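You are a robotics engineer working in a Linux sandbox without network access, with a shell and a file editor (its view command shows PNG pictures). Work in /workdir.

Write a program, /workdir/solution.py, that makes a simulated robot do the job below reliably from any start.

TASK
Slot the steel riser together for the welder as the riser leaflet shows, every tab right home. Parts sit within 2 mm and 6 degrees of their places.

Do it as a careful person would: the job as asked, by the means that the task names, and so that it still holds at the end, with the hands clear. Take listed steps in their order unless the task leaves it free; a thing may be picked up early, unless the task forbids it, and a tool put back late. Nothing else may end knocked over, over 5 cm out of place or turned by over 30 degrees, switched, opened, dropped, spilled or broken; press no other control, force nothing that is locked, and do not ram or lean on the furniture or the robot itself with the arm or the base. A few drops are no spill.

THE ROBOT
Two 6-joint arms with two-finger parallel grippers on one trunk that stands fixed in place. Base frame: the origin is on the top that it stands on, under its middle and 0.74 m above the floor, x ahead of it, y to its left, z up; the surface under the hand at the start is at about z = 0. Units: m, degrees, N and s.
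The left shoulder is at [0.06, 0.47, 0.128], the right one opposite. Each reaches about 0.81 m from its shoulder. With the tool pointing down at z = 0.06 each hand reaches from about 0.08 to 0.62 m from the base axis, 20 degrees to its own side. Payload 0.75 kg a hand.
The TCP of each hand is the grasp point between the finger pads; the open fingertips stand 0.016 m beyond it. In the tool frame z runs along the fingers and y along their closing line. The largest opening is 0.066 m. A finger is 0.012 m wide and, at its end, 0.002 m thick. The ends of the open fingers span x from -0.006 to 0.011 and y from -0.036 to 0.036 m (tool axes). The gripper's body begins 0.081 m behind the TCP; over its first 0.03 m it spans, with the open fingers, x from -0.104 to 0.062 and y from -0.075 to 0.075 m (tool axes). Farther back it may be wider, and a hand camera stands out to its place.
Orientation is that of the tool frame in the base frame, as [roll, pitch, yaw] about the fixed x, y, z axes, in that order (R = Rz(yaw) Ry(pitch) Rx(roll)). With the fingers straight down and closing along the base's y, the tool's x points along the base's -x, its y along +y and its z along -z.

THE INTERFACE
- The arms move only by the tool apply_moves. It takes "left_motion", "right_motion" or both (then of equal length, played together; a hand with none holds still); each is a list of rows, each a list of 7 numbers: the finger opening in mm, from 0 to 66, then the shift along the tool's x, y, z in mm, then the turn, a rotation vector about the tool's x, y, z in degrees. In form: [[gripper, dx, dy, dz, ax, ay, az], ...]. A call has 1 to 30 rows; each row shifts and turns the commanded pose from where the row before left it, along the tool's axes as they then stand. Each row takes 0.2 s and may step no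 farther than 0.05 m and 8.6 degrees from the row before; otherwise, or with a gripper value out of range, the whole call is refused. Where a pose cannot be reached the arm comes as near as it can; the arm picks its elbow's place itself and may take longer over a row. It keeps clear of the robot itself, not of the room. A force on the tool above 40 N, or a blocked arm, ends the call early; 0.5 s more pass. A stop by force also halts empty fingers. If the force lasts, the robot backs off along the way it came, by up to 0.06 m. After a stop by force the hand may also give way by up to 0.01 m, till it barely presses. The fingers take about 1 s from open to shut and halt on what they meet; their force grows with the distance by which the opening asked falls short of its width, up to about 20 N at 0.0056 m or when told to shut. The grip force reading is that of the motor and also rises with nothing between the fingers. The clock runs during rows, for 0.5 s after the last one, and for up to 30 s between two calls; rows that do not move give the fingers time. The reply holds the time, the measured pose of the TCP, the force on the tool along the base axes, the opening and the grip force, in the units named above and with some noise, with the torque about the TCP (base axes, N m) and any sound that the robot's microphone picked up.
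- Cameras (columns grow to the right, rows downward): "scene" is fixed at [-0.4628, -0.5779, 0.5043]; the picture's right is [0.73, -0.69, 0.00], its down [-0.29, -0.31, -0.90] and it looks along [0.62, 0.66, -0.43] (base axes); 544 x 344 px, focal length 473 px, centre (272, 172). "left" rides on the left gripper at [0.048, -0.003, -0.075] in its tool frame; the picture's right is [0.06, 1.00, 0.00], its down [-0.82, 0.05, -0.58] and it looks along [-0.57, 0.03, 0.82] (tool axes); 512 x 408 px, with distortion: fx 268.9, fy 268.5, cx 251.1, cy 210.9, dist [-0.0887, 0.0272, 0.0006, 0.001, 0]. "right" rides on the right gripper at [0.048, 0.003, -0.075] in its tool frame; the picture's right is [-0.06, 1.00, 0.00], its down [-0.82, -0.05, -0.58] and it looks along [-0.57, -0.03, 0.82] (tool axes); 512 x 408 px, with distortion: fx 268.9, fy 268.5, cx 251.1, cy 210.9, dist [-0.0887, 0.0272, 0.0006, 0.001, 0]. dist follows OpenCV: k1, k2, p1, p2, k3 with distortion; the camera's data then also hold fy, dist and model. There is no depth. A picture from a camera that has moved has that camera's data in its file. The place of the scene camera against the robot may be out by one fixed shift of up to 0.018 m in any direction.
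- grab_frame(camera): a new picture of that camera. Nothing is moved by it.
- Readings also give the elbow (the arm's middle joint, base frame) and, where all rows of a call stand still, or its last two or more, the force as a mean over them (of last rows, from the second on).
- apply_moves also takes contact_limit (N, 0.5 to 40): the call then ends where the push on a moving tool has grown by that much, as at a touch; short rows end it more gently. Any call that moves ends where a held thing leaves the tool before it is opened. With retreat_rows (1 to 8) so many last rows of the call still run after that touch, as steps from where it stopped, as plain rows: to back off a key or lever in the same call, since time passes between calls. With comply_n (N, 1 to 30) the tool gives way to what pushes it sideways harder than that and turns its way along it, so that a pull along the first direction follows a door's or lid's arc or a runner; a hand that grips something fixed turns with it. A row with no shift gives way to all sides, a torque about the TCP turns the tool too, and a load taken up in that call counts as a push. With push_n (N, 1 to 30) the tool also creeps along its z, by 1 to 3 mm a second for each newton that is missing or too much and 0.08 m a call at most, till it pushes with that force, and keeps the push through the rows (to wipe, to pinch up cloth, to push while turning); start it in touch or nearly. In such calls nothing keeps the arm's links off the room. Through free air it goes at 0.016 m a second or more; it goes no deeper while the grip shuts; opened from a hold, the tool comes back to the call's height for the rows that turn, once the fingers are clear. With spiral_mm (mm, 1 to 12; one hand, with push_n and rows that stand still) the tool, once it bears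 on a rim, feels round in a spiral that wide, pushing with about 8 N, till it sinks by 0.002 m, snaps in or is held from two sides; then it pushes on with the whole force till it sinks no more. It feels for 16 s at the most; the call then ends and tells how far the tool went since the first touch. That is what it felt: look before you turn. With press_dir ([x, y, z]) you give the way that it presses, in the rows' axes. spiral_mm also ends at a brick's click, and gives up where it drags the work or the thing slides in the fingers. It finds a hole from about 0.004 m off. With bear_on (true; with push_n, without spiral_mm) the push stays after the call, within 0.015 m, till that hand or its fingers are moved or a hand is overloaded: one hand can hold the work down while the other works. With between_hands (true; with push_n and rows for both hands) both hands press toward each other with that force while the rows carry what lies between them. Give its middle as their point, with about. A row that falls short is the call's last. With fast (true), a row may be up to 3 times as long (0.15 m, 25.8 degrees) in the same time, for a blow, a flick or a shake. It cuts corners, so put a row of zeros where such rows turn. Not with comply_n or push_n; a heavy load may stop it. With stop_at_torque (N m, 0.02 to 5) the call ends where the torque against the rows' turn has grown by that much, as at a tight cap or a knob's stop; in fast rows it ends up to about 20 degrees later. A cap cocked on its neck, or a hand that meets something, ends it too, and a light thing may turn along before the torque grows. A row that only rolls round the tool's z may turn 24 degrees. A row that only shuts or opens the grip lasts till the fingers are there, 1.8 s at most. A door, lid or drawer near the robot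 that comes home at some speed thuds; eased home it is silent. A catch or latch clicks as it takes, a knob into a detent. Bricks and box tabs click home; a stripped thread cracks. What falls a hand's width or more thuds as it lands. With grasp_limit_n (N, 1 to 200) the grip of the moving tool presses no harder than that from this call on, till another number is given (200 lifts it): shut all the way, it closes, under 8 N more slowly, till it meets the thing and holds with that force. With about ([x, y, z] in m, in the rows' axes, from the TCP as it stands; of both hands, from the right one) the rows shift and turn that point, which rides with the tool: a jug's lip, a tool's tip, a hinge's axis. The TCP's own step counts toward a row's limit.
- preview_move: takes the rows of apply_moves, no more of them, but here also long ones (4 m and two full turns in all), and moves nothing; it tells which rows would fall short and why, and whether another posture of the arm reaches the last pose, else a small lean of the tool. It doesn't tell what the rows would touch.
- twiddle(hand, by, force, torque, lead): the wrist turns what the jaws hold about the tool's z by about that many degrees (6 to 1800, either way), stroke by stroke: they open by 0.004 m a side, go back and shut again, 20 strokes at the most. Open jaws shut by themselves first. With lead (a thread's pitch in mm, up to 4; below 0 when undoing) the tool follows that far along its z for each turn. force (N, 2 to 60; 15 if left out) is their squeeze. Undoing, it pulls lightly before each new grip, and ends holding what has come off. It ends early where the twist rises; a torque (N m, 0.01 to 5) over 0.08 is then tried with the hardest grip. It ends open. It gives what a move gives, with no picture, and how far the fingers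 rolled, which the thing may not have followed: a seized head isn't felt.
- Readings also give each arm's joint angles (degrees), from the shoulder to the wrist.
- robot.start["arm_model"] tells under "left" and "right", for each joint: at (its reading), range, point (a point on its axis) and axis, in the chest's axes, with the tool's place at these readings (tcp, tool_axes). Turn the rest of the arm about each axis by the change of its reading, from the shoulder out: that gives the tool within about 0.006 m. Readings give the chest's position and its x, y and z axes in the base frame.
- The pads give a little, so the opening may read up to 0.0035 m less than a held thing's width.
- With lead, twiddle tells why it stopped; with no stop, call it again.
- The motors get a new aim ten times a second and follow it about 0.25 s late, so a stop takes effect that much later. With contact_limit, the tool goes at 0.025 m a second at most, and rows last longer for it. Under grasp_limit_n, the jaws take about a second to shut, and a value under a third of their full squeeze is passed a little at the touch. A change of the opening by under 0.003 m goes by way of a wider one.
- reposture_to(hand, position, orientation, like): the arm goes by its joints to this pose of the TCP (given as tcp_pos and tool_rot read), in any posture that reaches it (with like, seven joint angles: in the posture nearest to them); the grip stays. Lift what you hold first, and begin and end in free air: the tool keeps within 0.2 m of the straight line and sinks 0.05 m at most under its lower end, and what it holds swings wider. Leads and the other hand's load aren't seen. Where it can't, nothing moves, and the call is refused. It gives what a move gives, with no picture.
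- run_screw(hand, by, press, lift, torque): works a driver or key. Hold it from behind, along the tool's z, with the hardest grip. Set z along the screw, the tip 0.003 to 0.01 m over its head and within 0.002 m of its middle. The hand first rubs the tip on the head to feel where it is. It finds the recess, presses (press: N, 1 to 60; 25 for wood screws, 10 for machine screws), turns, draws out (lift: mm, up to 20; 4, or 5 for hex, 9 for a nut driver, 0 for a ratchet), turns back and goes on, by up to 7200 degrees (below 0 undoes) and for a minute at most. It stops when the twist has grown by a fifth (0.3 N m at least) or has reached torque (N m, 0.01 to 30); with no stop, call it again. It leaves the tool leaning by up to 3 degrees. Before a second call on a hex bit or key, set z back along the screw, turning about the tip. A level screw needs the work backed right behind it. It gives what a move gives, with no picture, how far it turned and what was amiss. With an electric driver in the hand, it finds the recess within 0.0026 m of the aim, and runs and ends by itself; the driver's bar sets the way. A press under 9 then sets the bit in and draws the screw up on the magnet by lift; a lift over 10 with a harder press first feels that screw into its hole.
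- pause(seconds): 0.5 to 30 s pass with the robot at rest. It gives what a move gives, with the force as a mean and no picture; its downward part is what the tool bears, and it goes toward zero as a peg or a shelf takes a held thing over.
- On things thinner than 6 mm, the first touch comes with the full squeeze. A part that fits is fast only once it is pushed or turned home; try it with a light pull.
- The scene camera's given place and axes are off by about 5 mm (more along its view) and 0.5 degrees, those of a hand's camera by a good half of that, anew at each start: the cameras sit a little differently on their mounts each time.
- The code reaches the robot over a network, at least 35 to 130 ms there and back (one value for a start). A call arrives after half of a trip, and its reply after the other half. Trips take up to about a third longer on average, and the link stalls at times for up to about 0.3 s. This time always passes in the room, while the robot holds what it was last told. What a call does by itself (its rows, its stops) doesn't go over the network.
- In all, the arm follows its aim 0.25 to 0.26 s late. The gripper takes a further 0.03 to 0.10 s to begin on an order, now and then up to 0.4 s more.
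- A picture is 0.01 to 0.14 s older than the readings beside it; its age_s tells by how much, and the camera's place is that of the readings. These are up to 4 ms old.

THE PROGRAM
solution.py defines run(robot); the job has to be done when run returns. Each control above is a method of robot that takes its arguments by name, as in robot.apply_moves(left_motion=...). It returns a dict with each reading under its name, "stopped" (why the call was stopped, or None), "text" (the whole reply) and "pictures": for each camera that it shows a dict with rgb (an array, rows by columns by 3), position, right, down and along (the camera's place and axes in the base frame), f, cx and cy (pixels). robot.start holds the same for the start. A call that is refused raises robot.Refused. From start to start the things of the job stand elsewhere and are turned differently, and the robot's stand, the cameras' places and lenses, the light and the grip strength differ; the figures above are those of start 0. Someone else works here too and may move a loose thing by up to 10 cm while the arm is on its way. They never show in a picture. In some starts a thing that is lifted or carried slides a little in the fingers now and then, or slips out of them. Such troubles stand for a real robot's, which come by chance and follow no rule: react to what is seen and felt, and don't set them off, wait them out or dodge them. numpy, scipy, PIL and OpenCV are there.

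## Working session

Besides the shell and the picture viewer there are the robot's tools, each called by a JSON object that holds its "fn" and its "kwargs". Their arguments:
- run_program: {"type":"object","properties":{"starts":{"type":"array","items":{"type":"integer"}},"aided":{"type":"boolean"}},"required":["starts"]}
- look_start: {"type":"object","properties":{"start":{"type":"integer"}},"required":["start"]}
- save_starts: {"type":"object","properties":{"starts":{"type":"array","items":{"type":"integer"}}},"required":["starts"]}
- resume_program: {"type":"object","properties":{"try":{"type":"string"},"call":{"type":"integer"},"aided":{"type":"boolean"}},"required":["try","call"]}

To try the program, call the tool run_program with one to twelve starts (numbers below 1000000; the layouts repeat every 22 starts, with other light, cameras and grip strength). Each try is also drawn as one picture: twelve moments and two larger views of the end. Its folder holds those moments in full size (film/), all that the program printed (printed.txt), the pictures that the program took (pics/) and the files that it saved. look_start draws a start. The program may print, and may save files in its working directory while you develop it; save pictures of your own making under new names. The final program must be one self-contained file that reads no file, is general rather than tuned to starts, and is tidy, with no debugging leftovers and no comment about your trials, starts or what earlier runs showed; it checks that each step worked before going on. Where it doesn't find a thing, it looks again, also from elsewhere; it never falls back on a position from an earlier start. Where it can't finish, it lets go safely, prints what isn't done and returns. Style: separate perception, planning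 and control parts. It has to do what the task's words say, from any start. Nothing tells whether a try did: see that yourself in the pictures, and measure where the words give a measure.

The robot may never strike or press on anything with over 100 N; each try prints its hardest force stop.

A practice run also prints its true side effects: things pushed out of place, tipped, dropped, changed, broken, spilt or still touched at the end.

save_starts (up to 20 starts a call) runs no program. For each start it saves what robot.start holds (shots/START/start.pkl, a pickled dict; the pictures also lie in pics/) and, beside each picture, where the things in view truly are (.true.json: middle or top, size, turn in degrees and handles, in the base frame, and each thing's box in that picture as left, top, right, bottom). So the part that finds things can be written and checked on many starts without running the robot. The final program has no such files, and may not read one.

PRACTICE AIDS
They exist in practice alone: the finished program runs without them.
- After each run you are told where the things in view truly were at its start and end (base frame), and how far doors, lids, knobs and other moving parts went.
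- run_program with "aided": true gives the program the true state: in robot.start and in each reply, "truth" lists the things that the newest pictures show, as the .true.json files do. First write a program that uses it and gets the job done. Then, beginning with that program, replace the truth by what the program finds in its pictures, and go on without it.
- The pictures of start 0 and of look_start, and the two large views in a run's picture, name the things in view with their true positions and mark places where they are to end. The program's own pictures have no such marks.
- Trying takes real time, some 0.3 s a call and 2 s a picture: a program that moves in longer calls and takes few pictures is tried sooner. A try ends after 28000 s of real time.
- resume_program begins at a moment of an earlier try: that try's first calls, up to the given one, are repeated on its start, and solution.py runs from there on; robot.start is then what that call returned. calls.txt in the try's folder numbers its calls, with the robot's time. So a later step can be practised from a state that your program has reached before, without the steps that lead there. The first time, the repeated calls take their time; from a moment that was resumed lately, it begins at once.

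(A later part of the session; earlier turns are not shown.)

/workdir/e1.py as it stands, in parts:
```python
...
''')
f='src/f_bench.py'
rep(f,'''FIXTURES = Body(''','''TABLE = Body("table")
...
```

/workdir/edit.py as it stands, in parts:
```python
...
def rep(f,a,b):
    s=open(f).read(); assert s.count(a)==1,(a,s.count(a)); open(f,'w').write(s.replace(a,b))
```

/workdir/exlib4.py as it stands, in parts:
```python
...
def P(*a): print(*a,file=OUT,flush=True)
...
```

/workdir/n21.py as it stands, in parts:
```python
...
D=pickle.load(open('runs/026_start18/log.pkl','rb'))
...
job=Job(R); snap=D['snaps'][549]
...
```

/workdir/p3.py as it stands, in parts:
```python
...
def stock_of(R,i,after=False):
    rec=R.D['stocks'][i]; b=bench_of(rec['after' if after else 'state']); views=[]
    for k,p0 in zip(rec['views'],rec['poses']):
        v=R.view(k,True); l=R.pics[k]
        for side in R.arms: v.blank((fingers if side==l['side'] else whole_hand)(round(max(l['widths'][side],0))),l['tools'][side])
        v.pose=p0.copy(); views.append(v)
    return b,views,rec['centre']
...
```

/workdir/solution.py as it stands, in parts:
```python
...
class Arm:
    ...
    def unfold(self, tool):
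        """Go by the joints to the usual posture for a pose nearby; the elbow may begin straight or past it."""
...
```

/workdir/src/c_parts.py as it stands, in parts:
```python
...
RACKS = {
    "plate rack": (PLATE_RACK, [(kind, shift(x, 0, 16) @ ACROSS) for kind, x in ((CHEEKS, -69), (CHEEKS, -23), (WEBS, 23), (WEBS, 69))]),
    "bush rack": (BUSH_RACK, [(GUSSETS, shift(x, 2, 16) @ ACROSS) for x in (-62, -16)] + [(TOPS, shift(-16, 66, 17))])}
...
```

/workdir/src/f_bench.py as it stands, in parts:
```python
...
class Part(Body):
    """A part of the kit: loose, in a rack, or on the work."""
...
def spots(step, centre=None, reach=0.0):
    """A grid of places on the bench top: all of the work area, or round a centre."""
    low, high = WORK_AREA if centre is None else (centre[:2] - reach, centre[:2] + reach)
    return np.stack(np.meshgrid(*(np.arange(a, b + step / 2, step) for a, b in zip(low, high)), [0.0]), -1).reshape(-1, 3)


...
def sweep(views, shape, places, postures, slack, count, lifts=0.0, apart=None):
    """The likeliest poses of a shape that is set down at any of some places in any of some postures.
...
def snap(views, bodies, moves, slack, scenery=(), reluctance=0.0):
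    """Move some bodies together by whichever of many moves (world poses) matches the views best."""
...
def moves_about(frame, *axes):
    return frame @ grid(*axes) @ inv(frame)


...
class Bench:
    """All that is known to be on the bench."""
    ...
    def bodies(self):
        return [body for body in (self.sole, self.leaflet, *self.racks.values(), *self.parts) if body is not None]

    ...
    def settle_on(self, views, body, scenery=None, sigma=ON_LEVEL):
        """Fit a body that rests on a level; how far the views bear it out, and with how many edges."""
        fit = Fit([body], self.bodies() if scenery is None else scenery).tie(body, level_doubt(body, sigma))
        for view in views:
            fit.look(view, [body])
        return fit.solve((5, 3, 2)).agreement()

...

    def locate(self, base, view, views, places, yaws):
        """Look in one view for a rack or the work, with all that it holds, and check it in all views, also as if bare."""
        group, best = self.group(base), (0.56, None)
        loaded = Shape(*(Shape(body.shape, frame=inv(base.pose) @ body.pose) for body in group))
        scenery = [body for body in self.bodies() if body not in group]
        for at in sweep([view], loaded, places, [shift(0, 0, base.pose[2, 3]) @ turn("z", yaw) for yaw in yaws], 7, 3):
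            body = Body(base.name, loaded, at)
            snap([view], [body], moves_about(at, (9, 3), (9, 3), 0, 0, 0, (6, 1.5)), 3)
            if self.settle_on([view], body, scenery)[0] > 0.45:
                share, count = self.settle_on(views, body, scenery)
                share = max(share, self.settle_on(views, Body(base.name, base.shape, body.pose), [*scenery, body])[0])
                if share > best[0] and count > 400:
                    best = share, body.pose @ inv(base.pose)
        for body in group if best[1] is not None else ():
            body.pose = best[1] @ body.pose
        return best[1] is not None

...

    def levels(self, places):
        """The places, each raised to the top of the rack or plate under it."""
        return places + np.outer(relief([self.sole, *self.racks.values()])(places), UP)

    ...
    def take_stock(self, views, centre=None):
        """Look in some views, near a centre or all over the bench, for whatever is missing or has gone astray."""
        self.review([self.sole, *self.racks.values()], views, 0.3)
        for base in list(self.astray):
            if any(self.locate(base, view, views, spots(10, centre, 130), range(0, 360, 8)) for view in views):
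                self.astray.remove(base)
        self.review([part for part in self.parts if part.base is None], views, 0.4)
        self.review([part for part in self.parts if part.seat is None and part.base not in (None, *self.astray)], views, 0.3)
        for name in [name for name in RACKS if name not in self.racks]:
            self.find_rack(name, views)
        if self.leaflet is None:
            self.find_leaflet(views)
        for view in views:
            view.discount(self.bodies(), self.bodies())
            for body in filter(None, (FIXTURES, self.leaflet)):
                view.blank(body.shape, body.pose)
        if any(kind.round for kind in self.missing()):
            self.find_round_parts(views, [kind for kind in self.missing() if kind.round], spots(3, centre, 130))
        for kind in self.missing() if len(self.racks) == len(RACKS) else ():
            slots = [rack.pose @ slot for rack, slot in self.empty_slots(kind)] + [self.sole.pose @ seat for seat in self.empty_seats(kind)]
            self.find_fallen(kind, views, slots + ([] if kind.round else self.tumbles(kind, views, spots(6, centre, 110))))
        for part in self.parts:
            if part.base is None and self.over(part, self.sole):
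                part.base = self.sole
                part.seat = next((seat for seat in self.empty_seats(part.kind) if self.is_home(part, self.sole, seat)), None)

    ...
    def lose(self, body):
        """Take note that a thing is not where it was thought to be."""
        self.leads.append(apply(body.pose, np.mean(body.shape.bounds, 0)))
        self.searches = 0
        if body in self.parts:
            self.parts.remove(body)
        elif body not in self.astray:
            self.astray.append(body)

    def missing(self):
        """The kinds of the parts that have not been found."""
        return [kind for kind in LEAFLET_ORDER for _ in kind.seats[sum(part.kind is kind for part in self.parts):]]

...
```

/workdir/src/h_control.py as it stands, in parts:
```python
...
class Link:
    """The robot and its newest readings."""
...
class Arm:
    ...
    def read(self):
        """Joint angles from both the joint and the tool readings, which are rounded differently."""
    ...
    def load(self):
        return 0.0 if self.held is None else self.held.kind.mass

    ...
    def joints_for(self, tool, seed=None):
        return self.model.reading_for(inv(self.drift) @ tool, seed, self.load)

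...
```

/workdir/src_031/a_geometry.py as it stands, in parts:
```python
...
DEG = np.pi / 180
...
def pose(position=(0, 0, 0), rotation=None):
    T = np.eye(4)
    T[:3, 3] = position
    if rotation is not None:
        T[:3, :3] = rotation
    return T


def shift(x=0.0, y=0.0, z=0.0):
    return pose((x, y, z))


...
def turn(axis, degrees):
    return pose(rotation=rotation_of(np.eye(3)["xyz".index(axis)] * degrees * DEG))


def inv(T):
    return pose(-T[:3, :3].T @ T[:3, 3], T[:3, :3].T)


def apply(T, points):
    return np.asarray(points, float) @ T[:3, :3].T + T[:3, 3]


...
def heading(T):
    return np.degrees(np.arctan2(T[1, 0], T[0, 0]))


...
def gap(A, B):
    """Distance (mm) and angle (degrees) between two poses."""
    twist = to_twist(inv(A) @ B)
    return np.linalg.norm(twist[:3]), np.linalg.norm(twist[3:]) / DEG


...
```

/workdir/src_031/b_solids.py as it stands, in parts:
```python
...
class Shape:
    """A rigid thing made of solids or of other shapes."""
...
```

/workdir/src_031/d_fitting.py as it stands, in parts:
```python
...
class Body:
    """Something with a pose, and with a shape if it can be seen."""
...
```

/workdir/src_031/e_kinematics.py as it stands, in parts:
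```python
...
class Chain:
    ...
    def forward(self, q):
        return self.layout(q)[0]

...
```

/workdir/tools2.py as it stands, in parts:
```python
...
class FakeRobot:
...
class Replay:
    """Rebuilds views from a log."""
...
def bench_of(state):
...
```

```bash
cd /workdir && ls runs | tail -60 | tr '\n' ' '; cat > q1.py <<'E'
from p3 import *
import time
def cands(R):
    b,views,c=stock_of(R,0)
    out={}
    for name in RACKS:
        shape,contents=RACKS[name]; rack=Body(name,shape); known=b.parts
        b.parts=known+[Part(k,p,rack) for k,p in contents]
        group=b.group(rack)
        loaded=Shape(*(Shape(body.shape, frame=inv(rack.pose) @ body.pose) for body in group))
        scenery=[x for x in b.bodies() if x not in group]; rows=[]
        for vi,view in enumerate(views):
            t=time.process_time()
            for k,at in enumerate(sweep([view],loaded,spots(10),[turn('z',y) for y in range(0,360,8)],7,3)):
                body=Body('',loaded,at); snap([view],[body],moves_about(at,(9,3),(9,3),0,0,0,(6,1.5)),3)
                s1=b.settle_on([view],body,scenery)
                if s1[0]>0.4:
                    s2=b.settle_on(views,body,scenery); s3=b.settle_on(views,Body('',shape,body.pose),[*scenery,body])
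                    rows.append((vi,k,body.pose.copy(),s1,s2,s3))
                    if V: print(name,vi,k,body.pose[:3,3].round(),round(heading(body.pose)),np.round(s1,2),np.round(s2,2),np.round(s3,2),'%.1f'%(time.process_time()-t),flush=True)
        out[name]=rows; b.parts=known
    return out
V=True
if __name__=='__main__':
    cands(Replay('runs/'+sys.argv[1]))
E
python q1.py 038_start122
```

```text
025_start4 026_start1 026_start11 026_start16 026_start18 026_start20 026_start21 026_start22 026_start24 026_start28 026_start30 026_start35 026_start7 027_start18 028_start18 029_start16 030_start10 030_start12 030_start19 030_start23 030_start29 030_start33 030_start38 030_start42 030_start43 030_start6 030_start7 030_start8 031_start0 031_start1 031_start13 031_start14 031_start15 031_start17 031_start18 031_start2 031_start3 031_start4 031_start5 031_start9 032_start100 032_start101 032_start102 032_start103 034_start18 035_start13 036_start0 037_start3 038_start100 038_start107 038_start111 038_start114 038_start116 038_start118 038_start120 038_start121 038_start122 038_start123 038_start124 038_start125 plate rack 0 1 [134. 173.   1.] 98 [  0.52 748.06] [   0.44 6562.42] [  0.57 961.86] 3.1
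plate rack 1 0 [128. 219.   1.] -82 [   0.84 1095.59] [   0.76 6232.88] [   0.78 1388.45] 3.1
plate rack 1 1 [121. 264.   1.] 98 [   0.5  1124.13] [   0.47 5663.21] [   0.5  1432.21] 3.8
plate rack 1 2 [134. 173.   1.] 98 [  0.48 990.52] [   0.44 6559.87] [  0.57 953.19] 4.6
plate rack 2 1 [128. 219.   1.] -82 [  0.79 733.87] [   0.76 6232.89] [   0.78 1400.18] 2.5
plate rack 3 0 [128. 219.   1.] -82 [  0.85 997.99] [   0.76 6232.82] [   0.78 1392.76] 2.2
plate rack 3 2 [121. 264.   1.] 98 [  0.57 960.  ] [   0.47 5661.79] [   0.5  1433.19] 2.9
plate rack 4 0 [128. 219.   1.] -82 [  0.87 708.69] [   0.76 6232.94] [   0.78 1402.56] 3.3
plate rack 4 1 [ -6. -12.  -0.] 86 [  0.41 650.99] [   0.31 4791.5 ] [  0.27 671.74] 4.0
plate rack 4 2 [ 11. -93.  -1.] -178 [  0.44 573.54] [   0.23 5875.25] [  0.25 698.51] 4.9
plate rack 5 0 [128. 219.   1.] -82 [  0.81 865.34] [   0.76 6232.77] [   0.78 1400.02] 2.9
plate rack 5 1 [121. 264.   1.] 98 [  0.6  783.35] [   0.47 5663.13] [   0.5  1430.42] 3.6
plate rack 6 0 [128. 219.   1.] -82 [  0.88 471.69] [   0.76 6232.7 ] [   0.78 1408.4 ] 3.3
plate rack 6 1 [132. 215.   0.] 88 [  0.49 538.46] [   0.33 6245.92] [   0.4  1371.06] 4.0
plate rack 6 2 [130. 128.  -0.] 89 [  0.42 691.94] [   0.3  6674.28] [  0.28 786.39] 4.9
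plate rack 7 0 [128. 219.   1.] -82 [  0.83 306.67] [   0.76 6231.71] [   0.78 1404.89] 3.1
plate rack 7 1 [133. 179.   1.] 98 [  0.47 326.1 ] [   0.36 6561.38] [  0.53 578.41] 3.9
plate rack 10 0 [-5. 17. -2.] 90 [  0.46 637.57] [   0.31 5034.36] [  0.23 815.34] 3.2
plate rack 10 2 [119.  -4.   0.] -82 [  0.41 639.13] [   0.24 6024.28] [  0.24 579.04] 4.1
plate rack 11 0 [128. 219.   1.] -82 [  0.86 411.41] [   0.76 6232.83] [   0.78 1403.11] 3.1
plate rack 11 1 [125. 217.   0.] 95 [  0.64 409.24] [   0.4  6353.93] [   0.71 1167.42] 3.9
plate rack 11 2 [115. 309.   1.] 98 [  0.68 326.42] [   0.52 4340.09] [   0.41 1226.97] 4.5
bush rack 0 0 [ 124. -226.    1.] -90 [  0.83 477.33] [   0.75 5085.25] [   0.78 2375.35] 2.7
bush rack 0 1 [ 124. -226.    1.] 90 [  0.43 463.37] [   0.35 4779.65] [   0.42 2796.17] 3.4
bush rack 1 0 [ 124. -226.    1.] -90 [  0.86 311.44] [   0.75 5084.6 ] [   0.78 2377.52] 2.8
bush rack 1 1 [ 128. -226.   -0.] 89 [  0.53 264.85] [   0.33 4788.55] [   0.41 2453.47] 3.5
bush rack 4 0 [ 124. -226.    1.] -90 [  0.85 201.2 ] [   0.75 5084.56] [   0.78 2376.54] 2.8
bush rack 4 1 [  48. -207.    1.] -90 [  0.5 229.6] [   0.22 4849.1 ] [   0.17 1954.46] 3.5
bush rack 4 2 [  15. -124.   -1.] 177 [  0.4  383.78] [   0.23 4548.1 ] [   0.24 1671.84] 4.2
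bush rack 5 0 [ 124. -226.    1.] -90 [  0.88 194.11] [   0.75 5084.47] [   0.78 2400.43] 2.6
bush rack 5 2 [  59. -454.    1.] -150 [  0.42 151.69] [  0.27 791.01] [  0.25 507.59] 3.0
bush rack 6 0 [ 124. -226.    1.] -90 [  0.78 557.02] [   0.75 5085.11] [   0.78 2385.87] 2.7
bush rack 6 2 [ 97. 214.   2.] 98 [  0.41 495.25] [   0.31 4919.61] [   0.39 2606.1 ] 3.5
bush rack 7 0 [ 124. -226.    1.] -90 [  0.83 775.82] [   0.75 5085.14] [   0.78 2376.57] 2.8
bush rack 7 1 [134. 197.  -2.] 4 [  0.44 338.01] [   0.27 5282.17] [   0.24 2079.17] 3.5
bush rack 7 2 [ 90. 213.  -1.] -80 [  0.41 297.06] [   0.27 4922.84] [   0.31 1463.67] 4.2
bush rack 9 0 [ 124. -226.    1.] -90 [  0.8  654.57] [   0.75 5085.17] [   0.78 2378.34] 2.8
bush rack 10 0 [ 124. -226.    1.] -90 [  0.81 570.28] [   0.75 5084.52] [   0.78 2409.71] 2.8
bush rack 10 1 [ 95. 214.   2.] 100 [  0.54 236.63] [   0.29 4929.06] [   0.38 1826.51] 3.6
bush rack 11 0 [ 42. 438.   1.] 140 [  0.47 229.97] [   0.17 1033.86] [  0.19 310.66] 2.3
bush rack 11 1 [ 124. -226.    1.] -90 [  0.81 709.92] [   0.75 5085.2 ] [   0.78 2397.25] 3.0
bush rack 11 2 [ 93. 416.   1.] -42 [  0.45 233.88] [   0.17 1293.85] [  0.14 920.74] 3.4
```

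```bash
cd /workdir && cat edit.py && python - <<'E'
from edit import *
f='src/f_bench.py'
s=open(f).read()
a=s.index('    def locate(self'); b=s.index('    def levels(self')
s=s[:a]+'''    def locate(self, base, views, places):
        """Look for a rack or the work with all that it holds, view by view till a match is plain; whether it was found.

        Each match is checked in all views, both loaded and as if bare.
        """
        group, best = self.group(base), (0.0, None)
        loaded = Shape(*(Shape(body.shape, frame=inv(base.pose) @ body.pose) for body in group))
        scenery = [body for body in self.bodies() if body not in group]
        postures = [shift(0, 0, base.pose[2, 3]) @ turn("z", yaw) for yaw in range(0, 360, 8)]
        for view in itertools.takewhile(lambda _: best[0] < 1.35, views):
            for at in [base.pose, *sweep([view], loaded, places, postures, 7, 3)]:
                body = Body(base.name, loaded, at)
                snap([view], [body], moves_about(at, (9, 3), (9, 3), 0, 0, 0, (6, 1.5)), 3)
                if self.settle_on([view], body, scenery)[0] > 0.45:
                    share, count = self.settle_on(views, body, scenery)
                    bare = self.settle_on(views, Body(base.name, base.shape, body.pose), [*scenery, body])[0]
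                    if max(share, bare) > 0.56 and count > 400 and share + bare > best[0]:
                        best = share + bare, body.pose @ inv(base.pose)
        for body in group if best[1] is not None else ():
            body.pose = best[1] @ body.pose
        return best[1] is not None

    def find_rack(self, name, views):
        shape, contents = RACKS[name]
        rack, known = Body(name, shape), self.parts
        self.parts = known + [Part(kind, place, rack) for kind, place in contents]
        if self.locate(rack, views, spots(10)):
            self.racks[name] = rack
        else:
            self.parts = known

'''+s[b:]
s=s.replace('''            if any(self.locate(base, view, views, spots(10, centre, 130), range(0, 360, 8)) for view in views):
''','''            if self.locate(base, views, spots(10, centre, 130)):
''')
s=s.replace('''        if body in self.parts:
            self.parts.remove(body)
        elif body not in self.astray:
            self.astray.append(body)
''','''        if body in self.parts:
            self.parts.remove(body)
        elif body not in self.astray:
            self.astray.append(body)
''')
open(f,'w').write(s)
E
grep -n "lose(" src/*.py; cat src/g_planning.py
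```

```text
def sub(f,a,b,new):
    s=open(f).read(); i=s.index(a); j=s.index(b,i) if b else len(s); open(f,'w').write(s[:i]+new+s[j:])
def rep(f,a,b):
    s=open(f).read(); assert s.count(a)==1,(a,s.count(a)); open(f,'w').write(s.replace(a,b))
src/f_bench.py:292:                self.lose(body)
src/f_bench.py:294:    def lose(self, body):
src/i_job.py:177:                self.bench.lose(part)
src/i_job.py:311:                self.bench.lose(trouble.body)
src/i_job.py:313:            self.bench.lose(arm.held)
# ======================================================================================
# Planning: hand poses and ways between them that keep clear of everything.
# ======================================================================================

DOWN = turn("y", 180)


def hand_pose(position, yaw=0.0, pitch=0.0):
    """A tool pose with the fingers down. At yaw 0 its camera looks ahead; negative pitch lifts its gaze."""
    return pose(position) @ turn("z", yaw) @ turn("y", pitch) @ DOWN


def aimed(arm, target, yaw, pitch, distance, below=12.0):
    """A tool pose whose camera has a target at a distance, so many degrees to the clear side of its axis."""
    tool, seat = hand_pose((0, 0, 0), yaw, pitch), arm.model.seat
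    spot = seat[:3, 3] + distance * (turn("y", below) @ seat)[:3, 2]
    return pose(target - apply(tool, spot)) @ tool


@dataclasses.dataclass
class Grasp:
    tool: np.ndarray  # in the part's frame
    width: float  # of the part between the pads
    opening: float  # of the fingers as they come and go
    price: float

    def stand_off(self, kind):
        """How far back the hand has to be for its fingertips to be short of the part."""
        x, _, z = apply(inv(self.tool), kind.skin).T
        return FINGERTIP - z[np.abs(x - PAD_MIDDLE) < 20].min()


def grasps(kind, tilts):
    """The usual grasps, tilted about the closing line. The fingers stop short of what the part rests on."""
    opening = min(kind.width + (10 if kind.thin else 12), OPEN)
    for (x, z), tilt, spin in itertools.product(kind.grips, tilts, kind.spins):
        room = kind.depth if abs(tilt) < 90 else kind.height - z - 1.5
        depth = kind.depth if abs(tilt) == 90 else (room - PAD_HALF_WIDTH * np.sin(abs(tilt) * DEG)) / abs(np.cos(tilt * DEG))
        tool = shift(x, 0, z) @ turn("z", spin) @ turn("y", tilt) @ DOWN @ shift(-PAD_MIDDLE, 0, depth - FINGERTIP)
        yield Grasp(tool, kind.width, opening, abs(tilt) / 4 + np.hypot(*np.subtract((x, z), kind.grips[0])) / 2)


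def pinches(kind, places, tilts):
    """Grasps from the side of a part that has fallen over. The fingers' lowest corners reach a little past its middle."""
    for (k, (x, z, slope, width, opening)), side, tilt, spin, short in itertools.product(enumerate(places), (1, -1), tilts, (90, -90), (0, 1.5)):
        corner = shift(x, 0, z) @ turn("y", slope) @ turn("z", spin) @ shift(side * (short - (6.5 if kind.round else 2.3)))
        tool = corner @ turn("y", side * tilt) @ shift(side * PAD_HALF_WIDTH * np.sign(90 - tilt)) @ DOWN @ shift(-PAD_MIDDLE, 0, -FINGERTIP)
        yield Grasp(tool, width, opening, 12 + 4 * k + 5 * short)


def cheapest(plans):
    return min(filter(None, plans), key=lambda plan: plan.price, default=None)


@dataclasses.dataclass
class Transfer:
    """How one part gets to one seat."""

    price: float
    arm: object
    part: Part
    base: Body  # the sole plate, a rack or the table
    seat: np.ndarray  # in the frame of the base
    grasp: Grasp
    spin: float  # the turn about its axis with which the part is reckoned to lie
    turn: float  # the turn about its axis with which it goes into the seat


class Planner:
    """Judges poses and routes by their clearance from what is on the bench and from the other arm."""

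    CRUISE = 150.0
    LOOK_BACK = 65.0
    MARGINS = (26.0, 12.0)

    def __init__(self, bench, arms):
        self.bench, self.arms = bench, arms
        self.setbacks = []  # the arms and joint readings with which something went wrong

    def other(self, arm):
        return next(one for one in self.arms if one is not arm)

    @staticmethod
    def arm_body(arm, q, opening):
        tool, points, _ = arm.layout(q)
        return Body(arm.side, Shape(*whole_hand(round(opening)).hulls, rod(*apply(inv(tool), points[[2, 4]]), 40)), tool, halo=10.0)

    def obstacles(self, arm, but=(), other_at=None):
        other = self.other(arm)
        arm_poses = [other.q] if other_at is None else other_at
        bodies = [FIXTURES, *self.bench.bodies(), *(self.arm_body(other, q, other.gape) for q in arm_poses)]
        return [body for body in bodies if body not in but and body is not arm.held]

    @staticmethod
    def clearance(arm, q, obstacles, opening=None, enough=15.0):
        """The least distance, up to what is enough, from hand and forearm to obstacles and table.

        The hand is taken as it is, with its load, unless an opening is given for it.
        """
        tool, joints, _ = arm.layout(q)
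        points = hand_skin(round(arm.gape if opening is None else opening))
        if arm.held is not None and opening is None:
            points = np.concatenate([points, apply(arm.grip, arm.held.kind.skin)])
        points = np.concatenate([apply(tool, points), np.linspace(joints[2], joints[4], 8)])
        radii = np.append(np.zeros(len(points) - 8), np.full(8, 40.0))
        least = min(enough, 3 * points[:, 2].min())
        for body in obstacles:
            local = apply(inv(body.pose), points)
            low, high = body.shape.bounds
            reach = radii[:, None] + body.halo + least
            near = np.all((local > low - reach) & (local < high + reach), axis=1)
            for hull in body.shape.hulls if near.any() else ():
                least = min(least, (hull.distances(local[near]) - radii[near]).min() - body.halo)
        return least

    @staticmethod
    def line(arm, q, end):
        """Joint readings along the straight line from where q puts the tool to another pose."""
        start, joints = arm.layout(q)[0], []
        distance, angle = gap(start, end)
        count = int(max(distance / 28, angle / 7)) + 1
        for share in np.arange(1, count + 1) / count:
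            q = arm.joints_for(blend(start, end, share), q)
            if q is None:
                return None
            joints.append(q)
        return joints

    @staticmethod
    def swing(arm, q, end, pace):
        """Joint readings evenly between two postures."""
        ways = [arm.layout(q + share * (end - q))[0] for share in np.linspace(0, 1, 7)]
        distance, angle = np.sum([gap(a, b) for a, b in zip(ways, ways[1:])], axis=0)
        count = int(max(distance / pace, angle / 7.6)) + 1
        return [q + (end - q) * (k + 1) / count for k in range(count)]

    def route(self, arm, goal, other_at=None):
        """Joint readings from the arm's place to a goal: direct, or up, across and down; None if there is no way."""
        end, start = arm.joints_for(goal), arm.tool
        if end is None:
            return None
        obstacles = self.obstacles(arm, other_at=other_at)
        ends = [(at, self.clearance(arm, q, obstacles, enough=self.MARGINS[0])) for at, q in ((start, arm.q), (goal, end))]
        if ends[1][1] < 0:
            return None
        hang = 0 if arm.held is None else arm.held.kind.height
        hub = hand_pose((190, arm.sign * 230, 220), -90 * arm.sign)
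        ways = [([], None, [])]
        for height, middle in itertools.product(self.CRUISE + hang + np.array([-40, 0, 60]), (None, hub)):
            ways.append(([shift(0, 0, max(height - start[2, 3], 0)) @ start], middle, [shift(0, 0, max(height - goal[2, 3], 0)) @ goal]))

        @functools.cache
        def joints_of(k):
            return self.way(arm, *ways[k], end, goal)

        def roomy(q, margin):
            """Only near its ends may a route keep less than the margin."""
            tool = arm.layout(q)[0]
            needed = min(margin, *(room + margin / 120 * max(gap(tool, at)[0] - 25, 0) for at, room in ends))
            return self.clearance(arm, q, obstacles, enough=margin) >= needed - 2

        for margin, k in itertools.product(self.MARGINS, range(len(ways))):
            if joints_of(k) and all(roomy(q, margin) for q in joints_of(k)[:-1]):
                return joints_of(k)
        return None

    def way(self, arm, up, middle, down, end, goal):
        """Joint readings straight up, across and straight down, with a short rest at the corners."""
        pace = 45.0 if arm.held is None else 32.0
        joints = self.line(arm, arm.q, up[0]) if up else []
        over = arm.joints_for(down[0]) if down else end
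        if joints is None or over is None:
            return None
        stops, joints = [over], joints + joints[-1:]
        if middle is not None:
            at_hub = arm.joints_for(middle)
            stops = [np.append(at_hub[:5], q[5]) for q in (arm.q, over)] + stops
        for stop in stops:
            joints += self.swing(arm, joints[-1] if joints else arm.q, stop, pace)
        descent = self.line(arm, over, goal) if down else []
        return None if descent is None else joints + [over] * len(down) + descent

    def hands(self, arm, tools, opening):
        """The room that an arm takes in some poses."""
        return [self.arm_body(arm, q, opening) for q in map(arm.joints_for, tools) if q is not None]

    def keeps_off(self, arm, q, bodies, margin):
        return q is not None and self.clearance(arm, q, bodies, enough=margin) >= margin

    def bad_luck(self, arm, q):
        return sum(one is arm and then is not None and np.abs(q - then).max() < 18 * DEG for one, then in self.setbacks)

    def stances(self, arm, kind, at, grasp, obstacles):
        """The turns with which the hand can be on a part in some pose: price, turn and joint readings of each."""
        found = []
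        for yaw in kind.turns:
            tool = at @ turn("z", yaw) @ grasp.tool
            q = arm.joints_for(tool) if tool[2, 2] < -0.45 and abs(tool[2, 1]) < (0.13 if kind.round else 0.8) else None
            away = [] if q is None else [arm.joints_for(far, q) for far in (tool @ shift(0, 0, -self.LOOK_BACK), shift(0, 0, 45) @ tool)]
            if q is None or any(one is None for one in away):
                continue
            room = [self.clearance(arm, one, obstacles, grasp.opening, 10) for one in (q, *away)]
            if room[0] > 0.5 and min(room[1:]) > 4:
                stretch = np.linalg.norm(np.subtract(*arm.layout(q)[1][[1, 4]]))
                near_limit = np.maximum(12 - np.minimum(q - arm.chain.limits[:, 0], arm.chain.limits[:, 1] - q) / DEG, 0).sum()
                price = 30 - sum(room) + max(stretch - 480, 0) / 25 + near_limit / 3 + abs(q[5]) / DEG / 60
                found.append((price + 15 * self.bad_luck(arm, q), yaw, q))
        return found

    def holds(self, part, at=None, anyhow=False):
        """The ways to hold a part, as it is or once it has been put down in some pose: for fitting it, or anyhow.

        Each is an arm, a grasp, and a function that gives the stances from which the part is taken.
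        """
        for arm in self.arms:
            if arm.held is part and at is None:
                return [(arm, dataclasses.replace(arm.grasp, tool=inv(arm.grip), price=0.0), lambda: [(0.0, 0, None)])]
        kind, at = part.kind, part.pose if at is None else at
        steep = (-48, 48, -90, 90, -135, 135) if anyhow else (-48, 48, -60, 60)
        choice = list(grasps(kind, (0, -20, 20) + steep * kind.round))
        if lean(at) > 20 and anyhow:
            choice += pinches(kind, kind.pinches, (90,) + (50, 40, 125) * kind.thin)
        elif lean(at) > 20 and kind.thin:
            choice += pinches(kind, kind.pinches[:1], (50, 40))
        return [(arm, grasp, functools.cache(functools.partial(self.stances, arm, kind, at, grasp, self.obstacles(arm, [part], []))))
                for grasp, arm in itertools.product(choice, self.arms)]

    def transfer(self, part, base, seat, holds=None):
        """The easiest way to bring a part to a seat with one grasp, or None."""
        kind, best = part.kind, Transfer(np.inf, None, part, base, seat, None, 0, 0)
        for arm, grasp, picks in holds or self.holds(part):
            if best.price < 2 * grasp.price or not picks():
                continue
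            places = self.stances(arm, kind, self.bench.place_of(kind, base, seat), grasp, self.obstacles(arm, [part], []))
            options = [(first + second + grasp.price + (0 if start is None else abs(end[5] - start[5]) / DEG / 90), spin, yaw, start, end)
                       for (first, spin, start), (second, yaw, end) in itertools.product(picks(), places)]
            for price, spin, yaw, *postures in sorted(options, key=lambda option: option[0]):
                if price < best.price:
                    price += sum(arm.cramp(q, grasp.opening) for q in postures if q is not None)
                    best = Transfer(price, arm, part, base, seat, grasp, spin, yaw) if price < best.price else best
        return best if best.arm else None

    def next_step(self, kind):
        """What to do next with a kind's parts: bring one to its seat, or else to where it can be gripped afresh."""
        spare, seats = self.bench.spare(kind), self.bench.empty_seats(kind)
        for arm in self.arms:
            if arm.held is not None:
                onward = [self.transfer(arm.held, self.bench.sole, seat) for seat in seats if arm.held in spare and arm.fumbles < 2]
                return cheapest(onward) or (self.shunt(arm.held) if arm.fumbles < 4 else None) or self.lay_aside(arm.held)
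        parts = [part for part in spare if part.base is self.bench.sole] or spare
        table = [[self.transfer(part, self.bench.sole, seat) for seat in seats] for part in parts]
        prices = np.array([[1e3 if plan is None else plan.price for plan in row] for row in table]).reshape(len(parts), len(seats))
        direct = cheapest(table[i][j] for i, j in zip(*linear_sum_assignment(prices)))
        return direct if direct and direct.price < 45 else cheapest([direct, *map(self.shunt, parts)])

    def free_spots(self, part):
        """Places on the table with room for a part, roomiest and handiest first."""
        places = np.array([(x, side * y, 0.0) for x in range(-20, 290, 15) for y in range(110, 380, 15) for side in (-1, 1)])
        others = [body for body in (FIXTURES, *self.bench.bodies()) if body is not part]
        room = np.min([hull.distances(apply(inv(body.pose), places + 3 * UP)) for body in others for hull in body.shape.hulls], axis=0)
        room -= np.linalg.norm(np.subtract(*part.shape.bounds)) / 2
        merit = np.minimum(room, 35) + np.minimum(places[:, 0], 20) / 2 - np.abs(places[:, 1] - np.copysign(200, part.middle[1])) / 8
        poses = np.array([pose(place) for place in places[room > 8]]).reshape(-1, 4, 4)
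        return best_apart(poses, merit[room > 8], np.zeros((1, 3)), 6, 60)

    def to_rack(self, part, holds=None):
        return cheapest(self.transfer(part, rack, slot, holds) for rack, slot in self.bench.empty_slots(part.kind))

    def shunt(self, part):
        """A transfer to a rack, or to a free spot on the table from which the part can go on, or None."""
        kind, holds = part.kind, self.holds(part, anyhow=True)
        plans = [self.to_rack(part, holds)]
        postures = kind.postures(0, 45) * (not kind.thin) + kind.postures(90, 40) + kind.postures(-90, 40) * (len(kind.turns) == 1)
        for spot in self.free_spots(part):
            for at in [] if any(plans) else [spot @ posture for posture in postures]:
                first, then = self.transfer(part, TABLE, at, holds), self.holds(part, at)
                second = first and (self.transfer(part, self.bench.sole, self.bench.empty_seats(kind)[0], then) or self.to_rack(part, then))
                plans.append(second and dataclasses.replace(first, price=first.price + second.price))
        return cheapest(plans)

    def lay_aside(self, part):
        """A transfer that puts a held part down on the table just as it is held, or None."""
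        resting = part.kind.at_rest(part.pose)
        return cheapest(self.transfer(part, TABLE, spot @ turn("z", yaw) @ resting) for spot in self.free_spots(part) for yaw in range(0, 360, 60))

    def hover_height(self, arm, tool, least=20):
        """How far above a pose the hand with its load is clear of everything."""
        obstacles, reached = self.obstacles(arm, other_at=[]), 0
        for height in range(20, 120, 5):
            q = arm.joints_for(shift(0, 0, height) @ tool)
            reached = reached if q is None else height
            if q is not None and height >= least and self.clearance(arm, q, obstacles) > 11:
                break
        return reached

    def posts(self, plan, margin):
        """Poses from which the other hand can watch a part go in, keeping a margin from the first; best first."""
        arm, watcher, kind = plan.arm, self.other(plan.arm), plan.part.kind
        seated = self.bench.place_of(kind, plan.base, plan.seat) @ turn("z", plan.turn)
        part = Part(kind, shift(0, 0, kind.gates[-1] + 3) @ seated)
        tool, grasp = part.pose @ plan.grasp.tool, plan.grasp
        stations = [shift(0, 0, height) @ seated @ grasp.tool for height in (0, 45, 90)] + [seated @ grasp.tool @ shift(0, 0, -self.LOOK_BACK)]
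        hands = self.hands(arm, stations, grasp.opening)
        things = self.obstacles(watcher, [plan.part], [])
        feet = adjoint_points(box_corners(*np.transpose(kind.shape.bounds))[::2])

        def knowledge(eye, at, screens):
            view = eye.lens.imagined(at @ eye.model.seat)
            for screen in screens:
                view.screen_off(*screen)
            base = adjoint(inv(part.pose) @ plan.base.pose)
            of_part, of_base = (Sighting(view, body, [*things, part]).foreseen_doubt() for body in (part, plan.base))
            return np.linalg.inv(of_part + base @ of_base @ base.T)

        own, found = knowledge(arm, tool, [(fingers(grasp.width), tool)]), []
        for yaw, pitch, distance in itertools.product(range(0, 360, 15), (-12, -28, -44), (185, 210, 240, 275, 315)):
            post = aimed(watcher, apply(part.pose, (0, 0, kind.height / 4)), yaw, pitch, distance, 9)
            q = watcher.joints_for(post)
            if self.keeps_off(watcher, q, hands, margin) and self.keeps_off(watcher, q, things, 20):
                doubt = np.linalg.inv(own + knowledge(watcher, post, [(fingers(OPEN), post), (whole_hand(grasp.width), tool)]))
                found.append((np.einsum("nij,jk,nik", feet, doubt, feet) * (1 + 2 * self.bad_luck(watcher, q)), post))
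        return [post for _, post in sorted(found, key=lambda pair: pair[0])]
```

```bash
cd /workdir && python - <<'E'
from edit import *
f='src/f_bench.py'
rep(f,'''        """Take note that a thing is not where it was thought to be."""
        self.leads.append(apply(body.pose, np.mean(body.shape.bounds, 0)))
        self.searches = 0
        if body in self.parts:
            self.parts.remove(body)
        elif body not in self.astray:
            self.astray.append(body)
''','''        """Take note that a thing is not where it was thought to be; for a part, that casts doubt on its rack."""
        self.leads.append(apply(body.pose, np.mean(body.shape.bounds, 0)))
        self.searches = 0
        if body in self.parts:
            self.parts.remove(body)
            body = body.base if body.base in self.racks.values() else None
        if body not in (None, *self.astray):
            self.astray.append(body)
''')
E
cat > q2.py <<'E'
from p3 import *
import time,re
for run in sys.argv[1:]:
    R=Replay(run); b,views,c=stock_of(R,0); t=time.process_time(); old=bench_of(R.D['stocks'][0]['after'])
    o=Bench.settle_on; rec=[]
    b.take_stock(views)
    s=''
    for n in RACKS:
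        body=b.racks.get(n)
        if body is None: s+=' NONE'; continue
        group=b.group(body); loaded=Shape(*(Shape(x.shape, frame=inv(body.pose) @ x.pose) for x in group)); sc=[x for x in b.bodies() if x not in group]
        for v in views: v.clear[:]=True
        L=Body('',loaded,body.pose); s+=' %s %.0f/%.0f %.2f %.2f'%(n[:5],*gap(body.pose,old.racks[n].pose),b.settle_on(views,L,sc)[0],b.settle_on(views,Body('',body.shape,body.pose),[*sc,L])[0])
    print(run,s,[k.name for k in b.missing()],b.leaflet is not None,'%.0f'%(time.process_time()-t),flush=True)
E
(python q2.py runs/038_start1{22,00,07,11,14,16,18} runs/030_start{10,12,19} > v/q2a.txt 2>&1 & python q2.py runs/038_start1{20,21,23,24,25} runs/031_start{0,1,13,14,15} > v/q2b.txt 2>&1; wait); cat v/q2a.txt v/q2b.txt
```

```text
runs/038_start122  plate 46/180 0.76 0.78 bush  0/0 0.75 0.78 [] True 47
runs/038_start100  plate 0/0 0.75 0.77 bush  0/0 0.77 0.80 [] True 50
runs/038_start107  plate 0/0 0.72 0.73 bush  0/0 0.73 0.74 [] True 34
runs/038_start111  plate 0/0 0.71 0.72 bush  0/0 0.74 0.75 [] True 39
runs/038_start114  plate 0/0 0.80 0.80 bush  0/0 0.79 0.82 [] True 40
runs/038_start116  plate 0/0 0.66 0.69 bush  0/0 0.68 0.72 [] True 39
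runs/038_start118  plate 0/0 0.78 0.79 bush  0/0 0.79 0.83 [] True 46
runs/030_start10  plate 0/0 0.77 0.79 bush  0/0 0.77 0.79 [] True 48
runs/030_start12  plate 0/0 0.70 0.69 bush  0/0 0.78 0.81 [] True 47
runs/030_start19  plate 0/0 0.71 0.72 bush  0/0 0.76 0.79 [] True 41
runs/038_start120  plate 0/0 0.75 0.79 bush  0/0 0.72 0.72 [] True 45
runs/038_start121  plate 0/0 0.80 0.82 bush  0/0 0.79 0.82 [] True 42
runs/038_start123  plate 0/0 0.74 0.72 bush  0/0 0.79 0.81 [] True 39
runs/038_start124  plate 0/0 0.74 0.76 bush  0/0 0.77 0.79 [] True 41
runs/038_start125  plate 0/0 0.65 0.67 bush  0/0 0.66 0.67 [] True 125
runs/031_start0  plate 0/0 0.76 0.77 bush  0/0 0.73 0.77 [] True 50
runs/031_start1  plate 0/0 0.67 0.65 bush  0/0 0.73 0.73 [] True 78
runs/031_start13  plate 0/0 0.69 0.69 bush  0/0 0.78 0.80 [] True 38
runs/031_start14  plate 0/0 0.73 0.78 bush  0/0 0.77 0.80 [] True 35
runs/031_start15  plate 0/0 0.75 0.79 bush  0/0 0.73 0.75 [] True 39
```

```bash
cd /workdir && head -12 runs/038_start100/ex.txt | cut -c1-300; head -8 runs/038_start100/calls.txt | cut -c1-700; python - <<'E'
import pickle,numpy as np
np.set_printoptions(precision=1,suppress=True,linewidth=200)
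D=pickle.load(open('runs/038_start100/log.pkl','rb'))
s=D['start']
for k in s:
    if k.startswith('left'): print(k,s[k])
for m in D['moves'][:4]:
    print(m['side'],m['call'],m['by'],'a0',np.degrees(m['a0']),'q0',np.degrees(m['q0']),'q',np.degrees(m['q']),m['f']); print(np.degrees(m['aims']))
print(s['arm_model']['left'])
E
```

```text
STOP [2s #2] apply_moves stopped in row 12 (left hand): the arm was blocked; the commanded pose is now the measured one ["left joints allow a turn about the tool's z of: [0.0, 0.0]", 'stopped in row 12 (left hand): the arm was blocked; the commanded pose is now the measured one']
TROUBLE [5s #2] the left arm was stopped: stopped in row 12 (left hand): the arm was blocked; the commanded pose is now the measured one
STOCK 0 [64s #49] 12 views None found [('eaflet', [310.0, 24.0, 5.0], 1, False), ('e rack', [127.0, 219.0, 1.0], 0, False), ('h rack', [124.0, -226.0, 1.0], 0, False), (' plate', [118.0, 288.0, 17.0], 0, False), (' plate', [124.0, 242.0, 17.0], 0, False), ('ss web', [131.0, 197.0, 17.0], 0, False), 
PICK [64s #49] short bush right [ 318.4 -371.2   12. ] seat sole plate [-74.   0.   0.] lean 0 width 26 price 9
  look 0 [98s #51] 0.72 0.72 h1 cam 0.2 moved (-0.1 -0.7 -0.1 | 0.1 0.2 1.9) cpu 0.1
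    creep 0.1,-0.1,1.8/0.0 -0.0,0.2,2.6/0.0 -0.2,0.2,1.6/0.1
  look 1 [100s #55] 0.74 0.74 h1 cam 0.6 moved (0.2 -0.0 -0.3 | -0.1 -0.0 0.1) cpu 0.1
    creep 0.4,0.2,0.8/0.2 -0.2,0.1,0.8/0.2 0.4,-0.3,0.8/0.2 -0.0,1.3,0.6/0.3 -0.5,0.5,0.7/0.5
  take [106s #61] width 24.5 (-0.2 0.0 0.7 | 0.0 -0.2 0.0)
    creep -0.1,-0.3,-0.7/0.2 -0.6,-0.2,-0.1/0.2 0.0,0.0,-1.2/0.3
PLACE [109s #65]
  look 2 [119s #69] 0.87 0.72 h3 cam 0.4 1.0 slip (-0.9 0.4 -0.6 | 0.1 0.1 -0.0) seat (0.4 -1.0 30.8 | -0.5 0.5 -0.0) cpu 0.5
1 1.5 s reposture_to
2 5.0 s apply_moves
3 6.6 s pause
4 8.1 s reposture_to
5 10.1 s apply_moves
6 11.1 s reposture_to
7 14.1 s apply_moves
8 15.5 s apply_moves
left_tcp_pos [0.3514, 0.0222, 0.211]
left_tool_rot [179.6, -0.2, 179.7]
left_ft_force [0.4, -0.6, 0.6]
left_moment [0.01, 0.01, -0.01]
left_width 0.066
left_gripper_force 0.1
left_joint angles [56.9, 51.2, 0.0, 10.8, 0.0, 118.5, 56.6]
left_elbow [0.2078, 0.243, 0.2701]
left 2 follow a0 [ 61.3  53.8   1.9   0.  126.7  60.9] q0 [ 61.3  53.8   1.9   0.  126.7  60.9] q [ 63.   41.9   3.3   0.4 126.2 -24. ] [-3.8, 7.8, -12.0]
[[ 61.6  46.1  11.4   0.  123.5  53.3]
 [ 61.6  39.7  20.6   0.  120.4  46. ]
 [ 61.7  33.3  29.8   0.  117.4  38.6]
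 [ 61.8  26.9  39.1   0.  114.4  31.2]
 [ 61.9  20.5  48.3  -0.  111.4  23.8]
 [ 62.   14.1  57.5  -0.  108.4  16.4]
 [ 62.1   7.7  66.7  -0.  105.4   9. ]
 [ 62.2   1.3  76.   -0.  102.3   1.7]
 [ 62.3  -5.1  85.2  -0.   99.3  -5.7]
 [ 62.4 -11.5  94.4  -0.   96.3 -13.1]
 [ 62.5 -17.9 103.6  -0.   93.3 -20.5]
 [ 62.5 -24.3 112.8  -0.   90.3 -27.9]]
left 5 follow a0 [ 68.9  21.3  40.   -0.5 112.1 -18.7] q0 [ 68.9  21.3  40.   -0.5 112.1 -18.7] q [ 62.4 -25.3 113.    0.1  90.1 -27.6] [3.6, -6.1, 3.9]
[[ 67.6  12.7  52.4  -0.4 108.3 -20.4]
 [ 66.6   5.3  64.5  -0.3 104.7 -21.9]
 [ 65.5  -2.1  76.6  -0.3 101.1 -23.4]
 [ 64.4  -9.5  88.6  -0.2  97.5 -24.9]
 [ 63.3 -16.9 100.7  -0.1  93.9 -26.4]
 [ 62.2 -24.3 112.8  -0.   90.3 -27.9]]
right 7 follow a0 [ 25.9 -19.  101.3   0.1  99.   25.7] q0 [ 25.9 -19.  101.3   0.1  99.   25.7] q [ 62.9 -24.2 113.   -0.2  90.7 -27. ] [2.5, 7.3, 5.1]
[[ 29.1 -20.6 102.5   0.1  98.1  21.1]
 [ 32.1 -20.9 103.4   0.1  97.4  16.6]
 [ 35.2 -21.3 104.4   0.1  96.7  12.2]
 [ 38.2 -21.6 105.3   0.1  96.    7.7]
 [ 41.3 -22.  106.3   0.1  95.2   3.3]
 [ 44.3 -22.3 107.2   0.   94.5  -1.2]
 [ 47.3 -22.6 108.2   0.   93.8  -5.6]
 [ 50.4 -23.  109.1   0.   93.1 -10.1]
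 [ 53.4 -23.3 110.1   0.   92.4 -14.5]
 [ 56.5 -23.7 111.    0.   91.7 -19. ]
 [ 59.5 -24.  111.9  -0.   91.  -23.4]
 [ 62.6 -24.4 112.9  -0.   90.3 -27.9]]
left 8 follow a0 [ 62.2 -25.4 113.    0.   90.1 -27.9] q0 [ 62.4 -25.4 113.2   0.1  90.1 -27.6] q [ 79.6   7.5  82.1  -2.1 101.  -10.7] [-1.9, 8.7, -4.8]
[[ 66.9 -16.1 104.9  -0.5  93.1 -23.2]
 [ 71.1  -8.2  97.3  -0.9  95.8 -19. ]
 [ 75.4  -0.3  89.7  -1.4  98.4 -14.8]
 [ 79.7   7.6  82.2  -1.9 101.  -10.6]]
{'at': [56.94, 51.21, 0.0, 10.77, 0.01, 118.49, 56.58], 'range': [[-175.0, 175.0], [-104.0, 70.0], [0.0, 0.0], [2.0, 178.0], [-175.0, 175.0], [-105.0, 126.0], [-175.0, 175.0]], 'point': [[0.06, 0.47, -0.048], [0.06, 0.47, 0.0], [0.06, 0.47, 0.0], [0.2079, 0.2428, 0.1416], [0.3042, 0.0948, 0.2355], [0.3524, 0.0208, 0.2825], [0.3519, 0.0215, 0.1778]], 'axis': [[0.0, 0.0, -1.0], [0.8381, 0.5455, 0.0], [0.0, 0.0, 0.0], [0.8381, 0.5455, 0.0], [-0.4816, 0.7398, -0.4698], [0.8382, 0.5454, -0.0002], [0.0046, -0.0067, 1.0]], 'slides': [False, False, False, False, False, False, False], 'tcp': [0.3515, 0.0221, 0.0828], 'tool_axes': [[-1.0, 0.0055, 0.0039], [0.0055, 1.0, 0.0067], [-0.0038, 0.0067, -1.0]]}
```

```bash
cd /workdir && cat src/e_kinematics.py | sed -n 1,100p; cat > q3.py <<'E'
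from tools2 import *
np.set_printoptions(precision=1,suppress=True,linewidth=200)
L=Link(FakeRobot(100)); a=L.arms[0]
t=shift(-60,20,20)@a.tool; q=a.joints_for(t); print(q/DEG, a.chain.forward(q)[:3,3], a.chain.forward(np.array([61.3,53.8,1.9,0,126.7,60.9])*DEG)[:3,3])
for k in list(range(22)):
    L=Link(FakeRobot(k)); print(k,[ (a.q/DEG).round()[1:3].tolist() for a in L.arms])
for k in list(range(100,120)):
    L=Link(FakeRobot(k)); print(k,[ (a.q/DEG).round()[1:3].tolist() for a in L.arms])
E
python q3.py
```

```text
# ======================================================================================
# Perception of the arms themselves: where a hand truly is when its motors give a reading.
# ======================================================================================


class Chain:
    """The joints of one arm as its motors see them."""

    def __init__(self, model, chest):
        self.moving = [k for k, (low, high) in enumerate(model["range"]) if high > low]
        self.at = np.array(model["at"])[self.moving] * DEG
        self.limits = np.array(model["range"])[self.moving] * DEG
        self.points = np.array(model["point"])[self.moving] * 1000 + chest
        self.axes = unit(np.array(model["axis"])[self.moving])
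        axes = Rotation.from_matrix(np.array(model["tool_axes"]).T).as_matrix()
        self.tool = pose(np.array(model["tcp"]) * 1000 + chest, axes)

    def layout(self, q):
        """The tool's pose, and a point on and the direction of each joint's axis."""
        T, points, axes = np.eye(4), [], []
        for point, axis, angle in zip(self.points, self.axes, q - self.at):
            R = rotation_of(axis * angle)
            T = T @ pose(point - R @ point, R)
            points.append(apply(T, point))
            axes.append(T[:3, :3] @ axis)
        return T @ self.tool, np.array(points), np.array(axes)

    def forward(self, q):
        return self.layout(q)[0]

    def jacobian(self, q):
        tool, points, axes = self.layout(q)
        return tool, np.vstack([(np.cross(axes, tool[:3, 3] - points) @ tool[:3, :3]).T, (axes @ tool[:3, :3]).T])

    def inverse(self, T, seed):
        """Joint angles near the seed that give a pose, or None."""
        q = np.array(seed, float)
        for _ in range(40):
            tool, J = self.jacobian(q)
            step = np.linalg.lstsq(J, to_twist(inv(tool) @ T), rcond=None)[0]
            if np.abs(step).max() < 1e-5:
                return q + step
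            q += step * min(1.0, 0.35 / np.abs(step).max())
        return None

    def posture(self, T):
        """The joint angles for a pose with the elbow up and the wrist unflipped, or None."""
        wrist = (T @ inv(self.tool) @ pose(self.points[4]))[:3, 3] - self.points[1]
        if np.linalg.norm(wrist) > np.linalg.norm(np.diff(self.points[[1, 2, 4]], axis=0), axis=1).sum() - 12:
            return None
        seed = np.array([0, 10, 70, 0, 90, 0]) * DEG
        ahead = self.layout(seed)[1][4] - self.points[1]
        seed[0] = self.axes[0, 2] * wrap((np.arctan2(wrist[1], wrist[0]) - np.arctan2(ahead[1], ahead[0])) / DEG) * DEG
        tool, J = self.jacobian(seed)
        seed[5] = J[5, 5] * heading(inv(tool) @ T) * DEG
        q = self.inverse(T, seed)
        return None if q is None else wrap(q, 2 * np.pi)

    def allows(self, q, margin=2 * DEG):
        return q is not None and bool(np.all((q > self.limits[:, 0] + margin) & (q < self.limits[:, 1] - margin)))

    def gravity(self, q, load):
        """Rough torques (N m) of the links' weight and a load (kg) about the joints."""
        tool, points, axes = self.layout(q)
        centres = np.array([(points[1] + points[2]) / 2, (points[2] + points[4]) / 2, apply(tool, (5, 0, -110)), tool[:3, 3]])
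        masses = np.array([0.8, 0.7, 0.9, load]) * (np.array([1, 2, 5, 5]) >= np.arange(6)[:, None])
        return 9.81e-3 * np.einsum("jm,jmk,jk->j", masses, np.cross(centres - points[:, None], -UP), axes)


class ArmModel:
    """A chain with its errors: joint zeros, sag under weight, the foot's place and the camera's seat."""

    SIGMA = np.concatenate([np.full(6, 3 * DEG), np.array([0.01, 0.1, 0.15, 0.5, 0.3, 0.01]) * DEG, [2.0, 2.0, 1.0], spread((2, 2, 4.5), 0.3)])

    def __init__(self, chain, mount):
        self.chain, self.mount = chain, mount
        self.errors = np.zeros(len(self.SIGMA))

    @property
    def seat(self):
        """The camera's pose in the tool frame."""
        return self.mount @ from_twist(self.errors[15:])

    def bend(self, q, load):
        return self.errors[:6] + self.errors[6:12] * self.chain.gravity(q, load)

    def tool(self, q, load=0.0):
        return pose(self.errors[12:15]) @ self.chain.forward(q + self.bend(q, load))

    def camera(self, q, load=0.0):
        """The camera's pose and how its twist changes with the errors."""
        tool, J = self.chain.jacobian(q + self.bend(q, load))
        camera = pose(self.errors[12:15]) @ tool @ self.seat
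        J = adjoint(inv(self.seat)) @ J
        return camera, np.hstack([J, J * self.chain.gravity(q, load), np.vstack([camera[:3, :3].T, np.zeros((3, 3))]), np.eye(6)])

    def reading_for(self, tool, seed=None, load=0.0):
        """The joint readings at which the tool truly has a pose, or None if it is out of reach."""
        tool = pose(-self.errors[12:15]) @ tool
        q = self.chain.posture(tool) if seed is None else self.chain.inverse(tool, seed)
[ 61.6  28.6  48.4   0.  103.5  61.2] [291.6  42.1 230.9] [308.3  16.7 226.8]
0 [[1.0, 71.0], [21.0, 60.0]]
1 [[3.0, 81.0], [-4.0, 90.0]]
2 [[14.0, 75.0], [13.0, 76.0]]
3 [[5.0, 77.0], [23.0, 61.0]]
4 [[-2.0, 88.0], [33.0, 45.0]]
5 [[18.0, 66.0], [16.0, 73.0]]
6 [[25.0, 59.0], [11.0, 72.0]]
7 [[21.0, 64.0], [4.0, 70.0]]
8 [[22.0, 62.0], [13.0, 76.0]]
9 [[28.0, 54.0], [13.0, 77.0]]
10 [[19.0, 67.0], [10.0, 81.0]]
11 [[17.0, 70.0], [16.0, 63.0]]
12 [[49.0, 16.0], [-12.0, 91.0]]
13 [[-4.0, 93.0], [30.0, 39.0]]
14 [[26.0, 51.0], [10.0, 80.0]]
15 [[3.0, 73.0], [21.0, 64.0]]
16 [[20.0, 61.0], [12.0, 68.0]]
17 [[6.0, 70.0], [16.0, 67.0]]
18 [[3.0, 90.0], [28.0, 53.0]]
19 [[0.0, 86.0], [26.0, 57.0]]
20 [[9.0, 69.0], [27.0, 44.0]]
21 [[13.0, 76.0], [13.0, 67.0]]
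100 [[51.0, 11.0], [-8.0, 94.0]]
101 [[-5.0, 80.0], [34.0, 43.0]]
102 [[16.0, 72.0], [3.0, 72.0]]
103 [[1.0, 77.0], [30.0, 50.0]]
104 [[20.0, 66.0], [14.0, 74.0]]
105 [[5.0, 87.0], [13.0, 76.0]]
106 [[2.0, 86.0], [22.0, 63.0]]
107 [[-0.0, 85.0], [39.0, 35.0]]
108 [[3.0, 90.0], [20.0, 67.0]]
109 [[21.0, 65.0], [8.0, 74.0]]
110 [[9.0, 81.0], [27.0, 49.0]]
111 [[-3.0, 82.0], [-3.0, 84.0]]
112 [[14.0, 74.0], [7.0, 69.0]]
113 [[1.0, 79.0], [26.0, 57.0]]
114 [[4.0, 70.0], [36.0, 40.0]]
115 [[11.0, 79.0], [13.0, 67.0]]
116 [[23.0, 50.0], [2.0, 78.0]]
117 [[19.0, 62.0], [10.0, 72.0]]
118 [[24.0, 49.0], [7.0, 76.0]]
119 [[22.0, 55.0], [13.0, 76.0]]
```

```bash
cd /workdir && cat > t5.py <<'E'
def trial(job):
    arm=job.arms[0]; tool=shift(-60,20,20)@arm.tool
    P('q',arm.q/DEG,'goal',arm.joints_for(tool)/DEG)
    for k in range(3):
        arm.unfold(tool); P('q',arm.q/DEG,[l for l in CUR['reply']['text'].split('\n') if ':' not in l[:26]]); print('q',(arm.q/DEG).round())
E
cat src/*.py exlib4.py t5.py > solution.py
```

```text
(no output)
```

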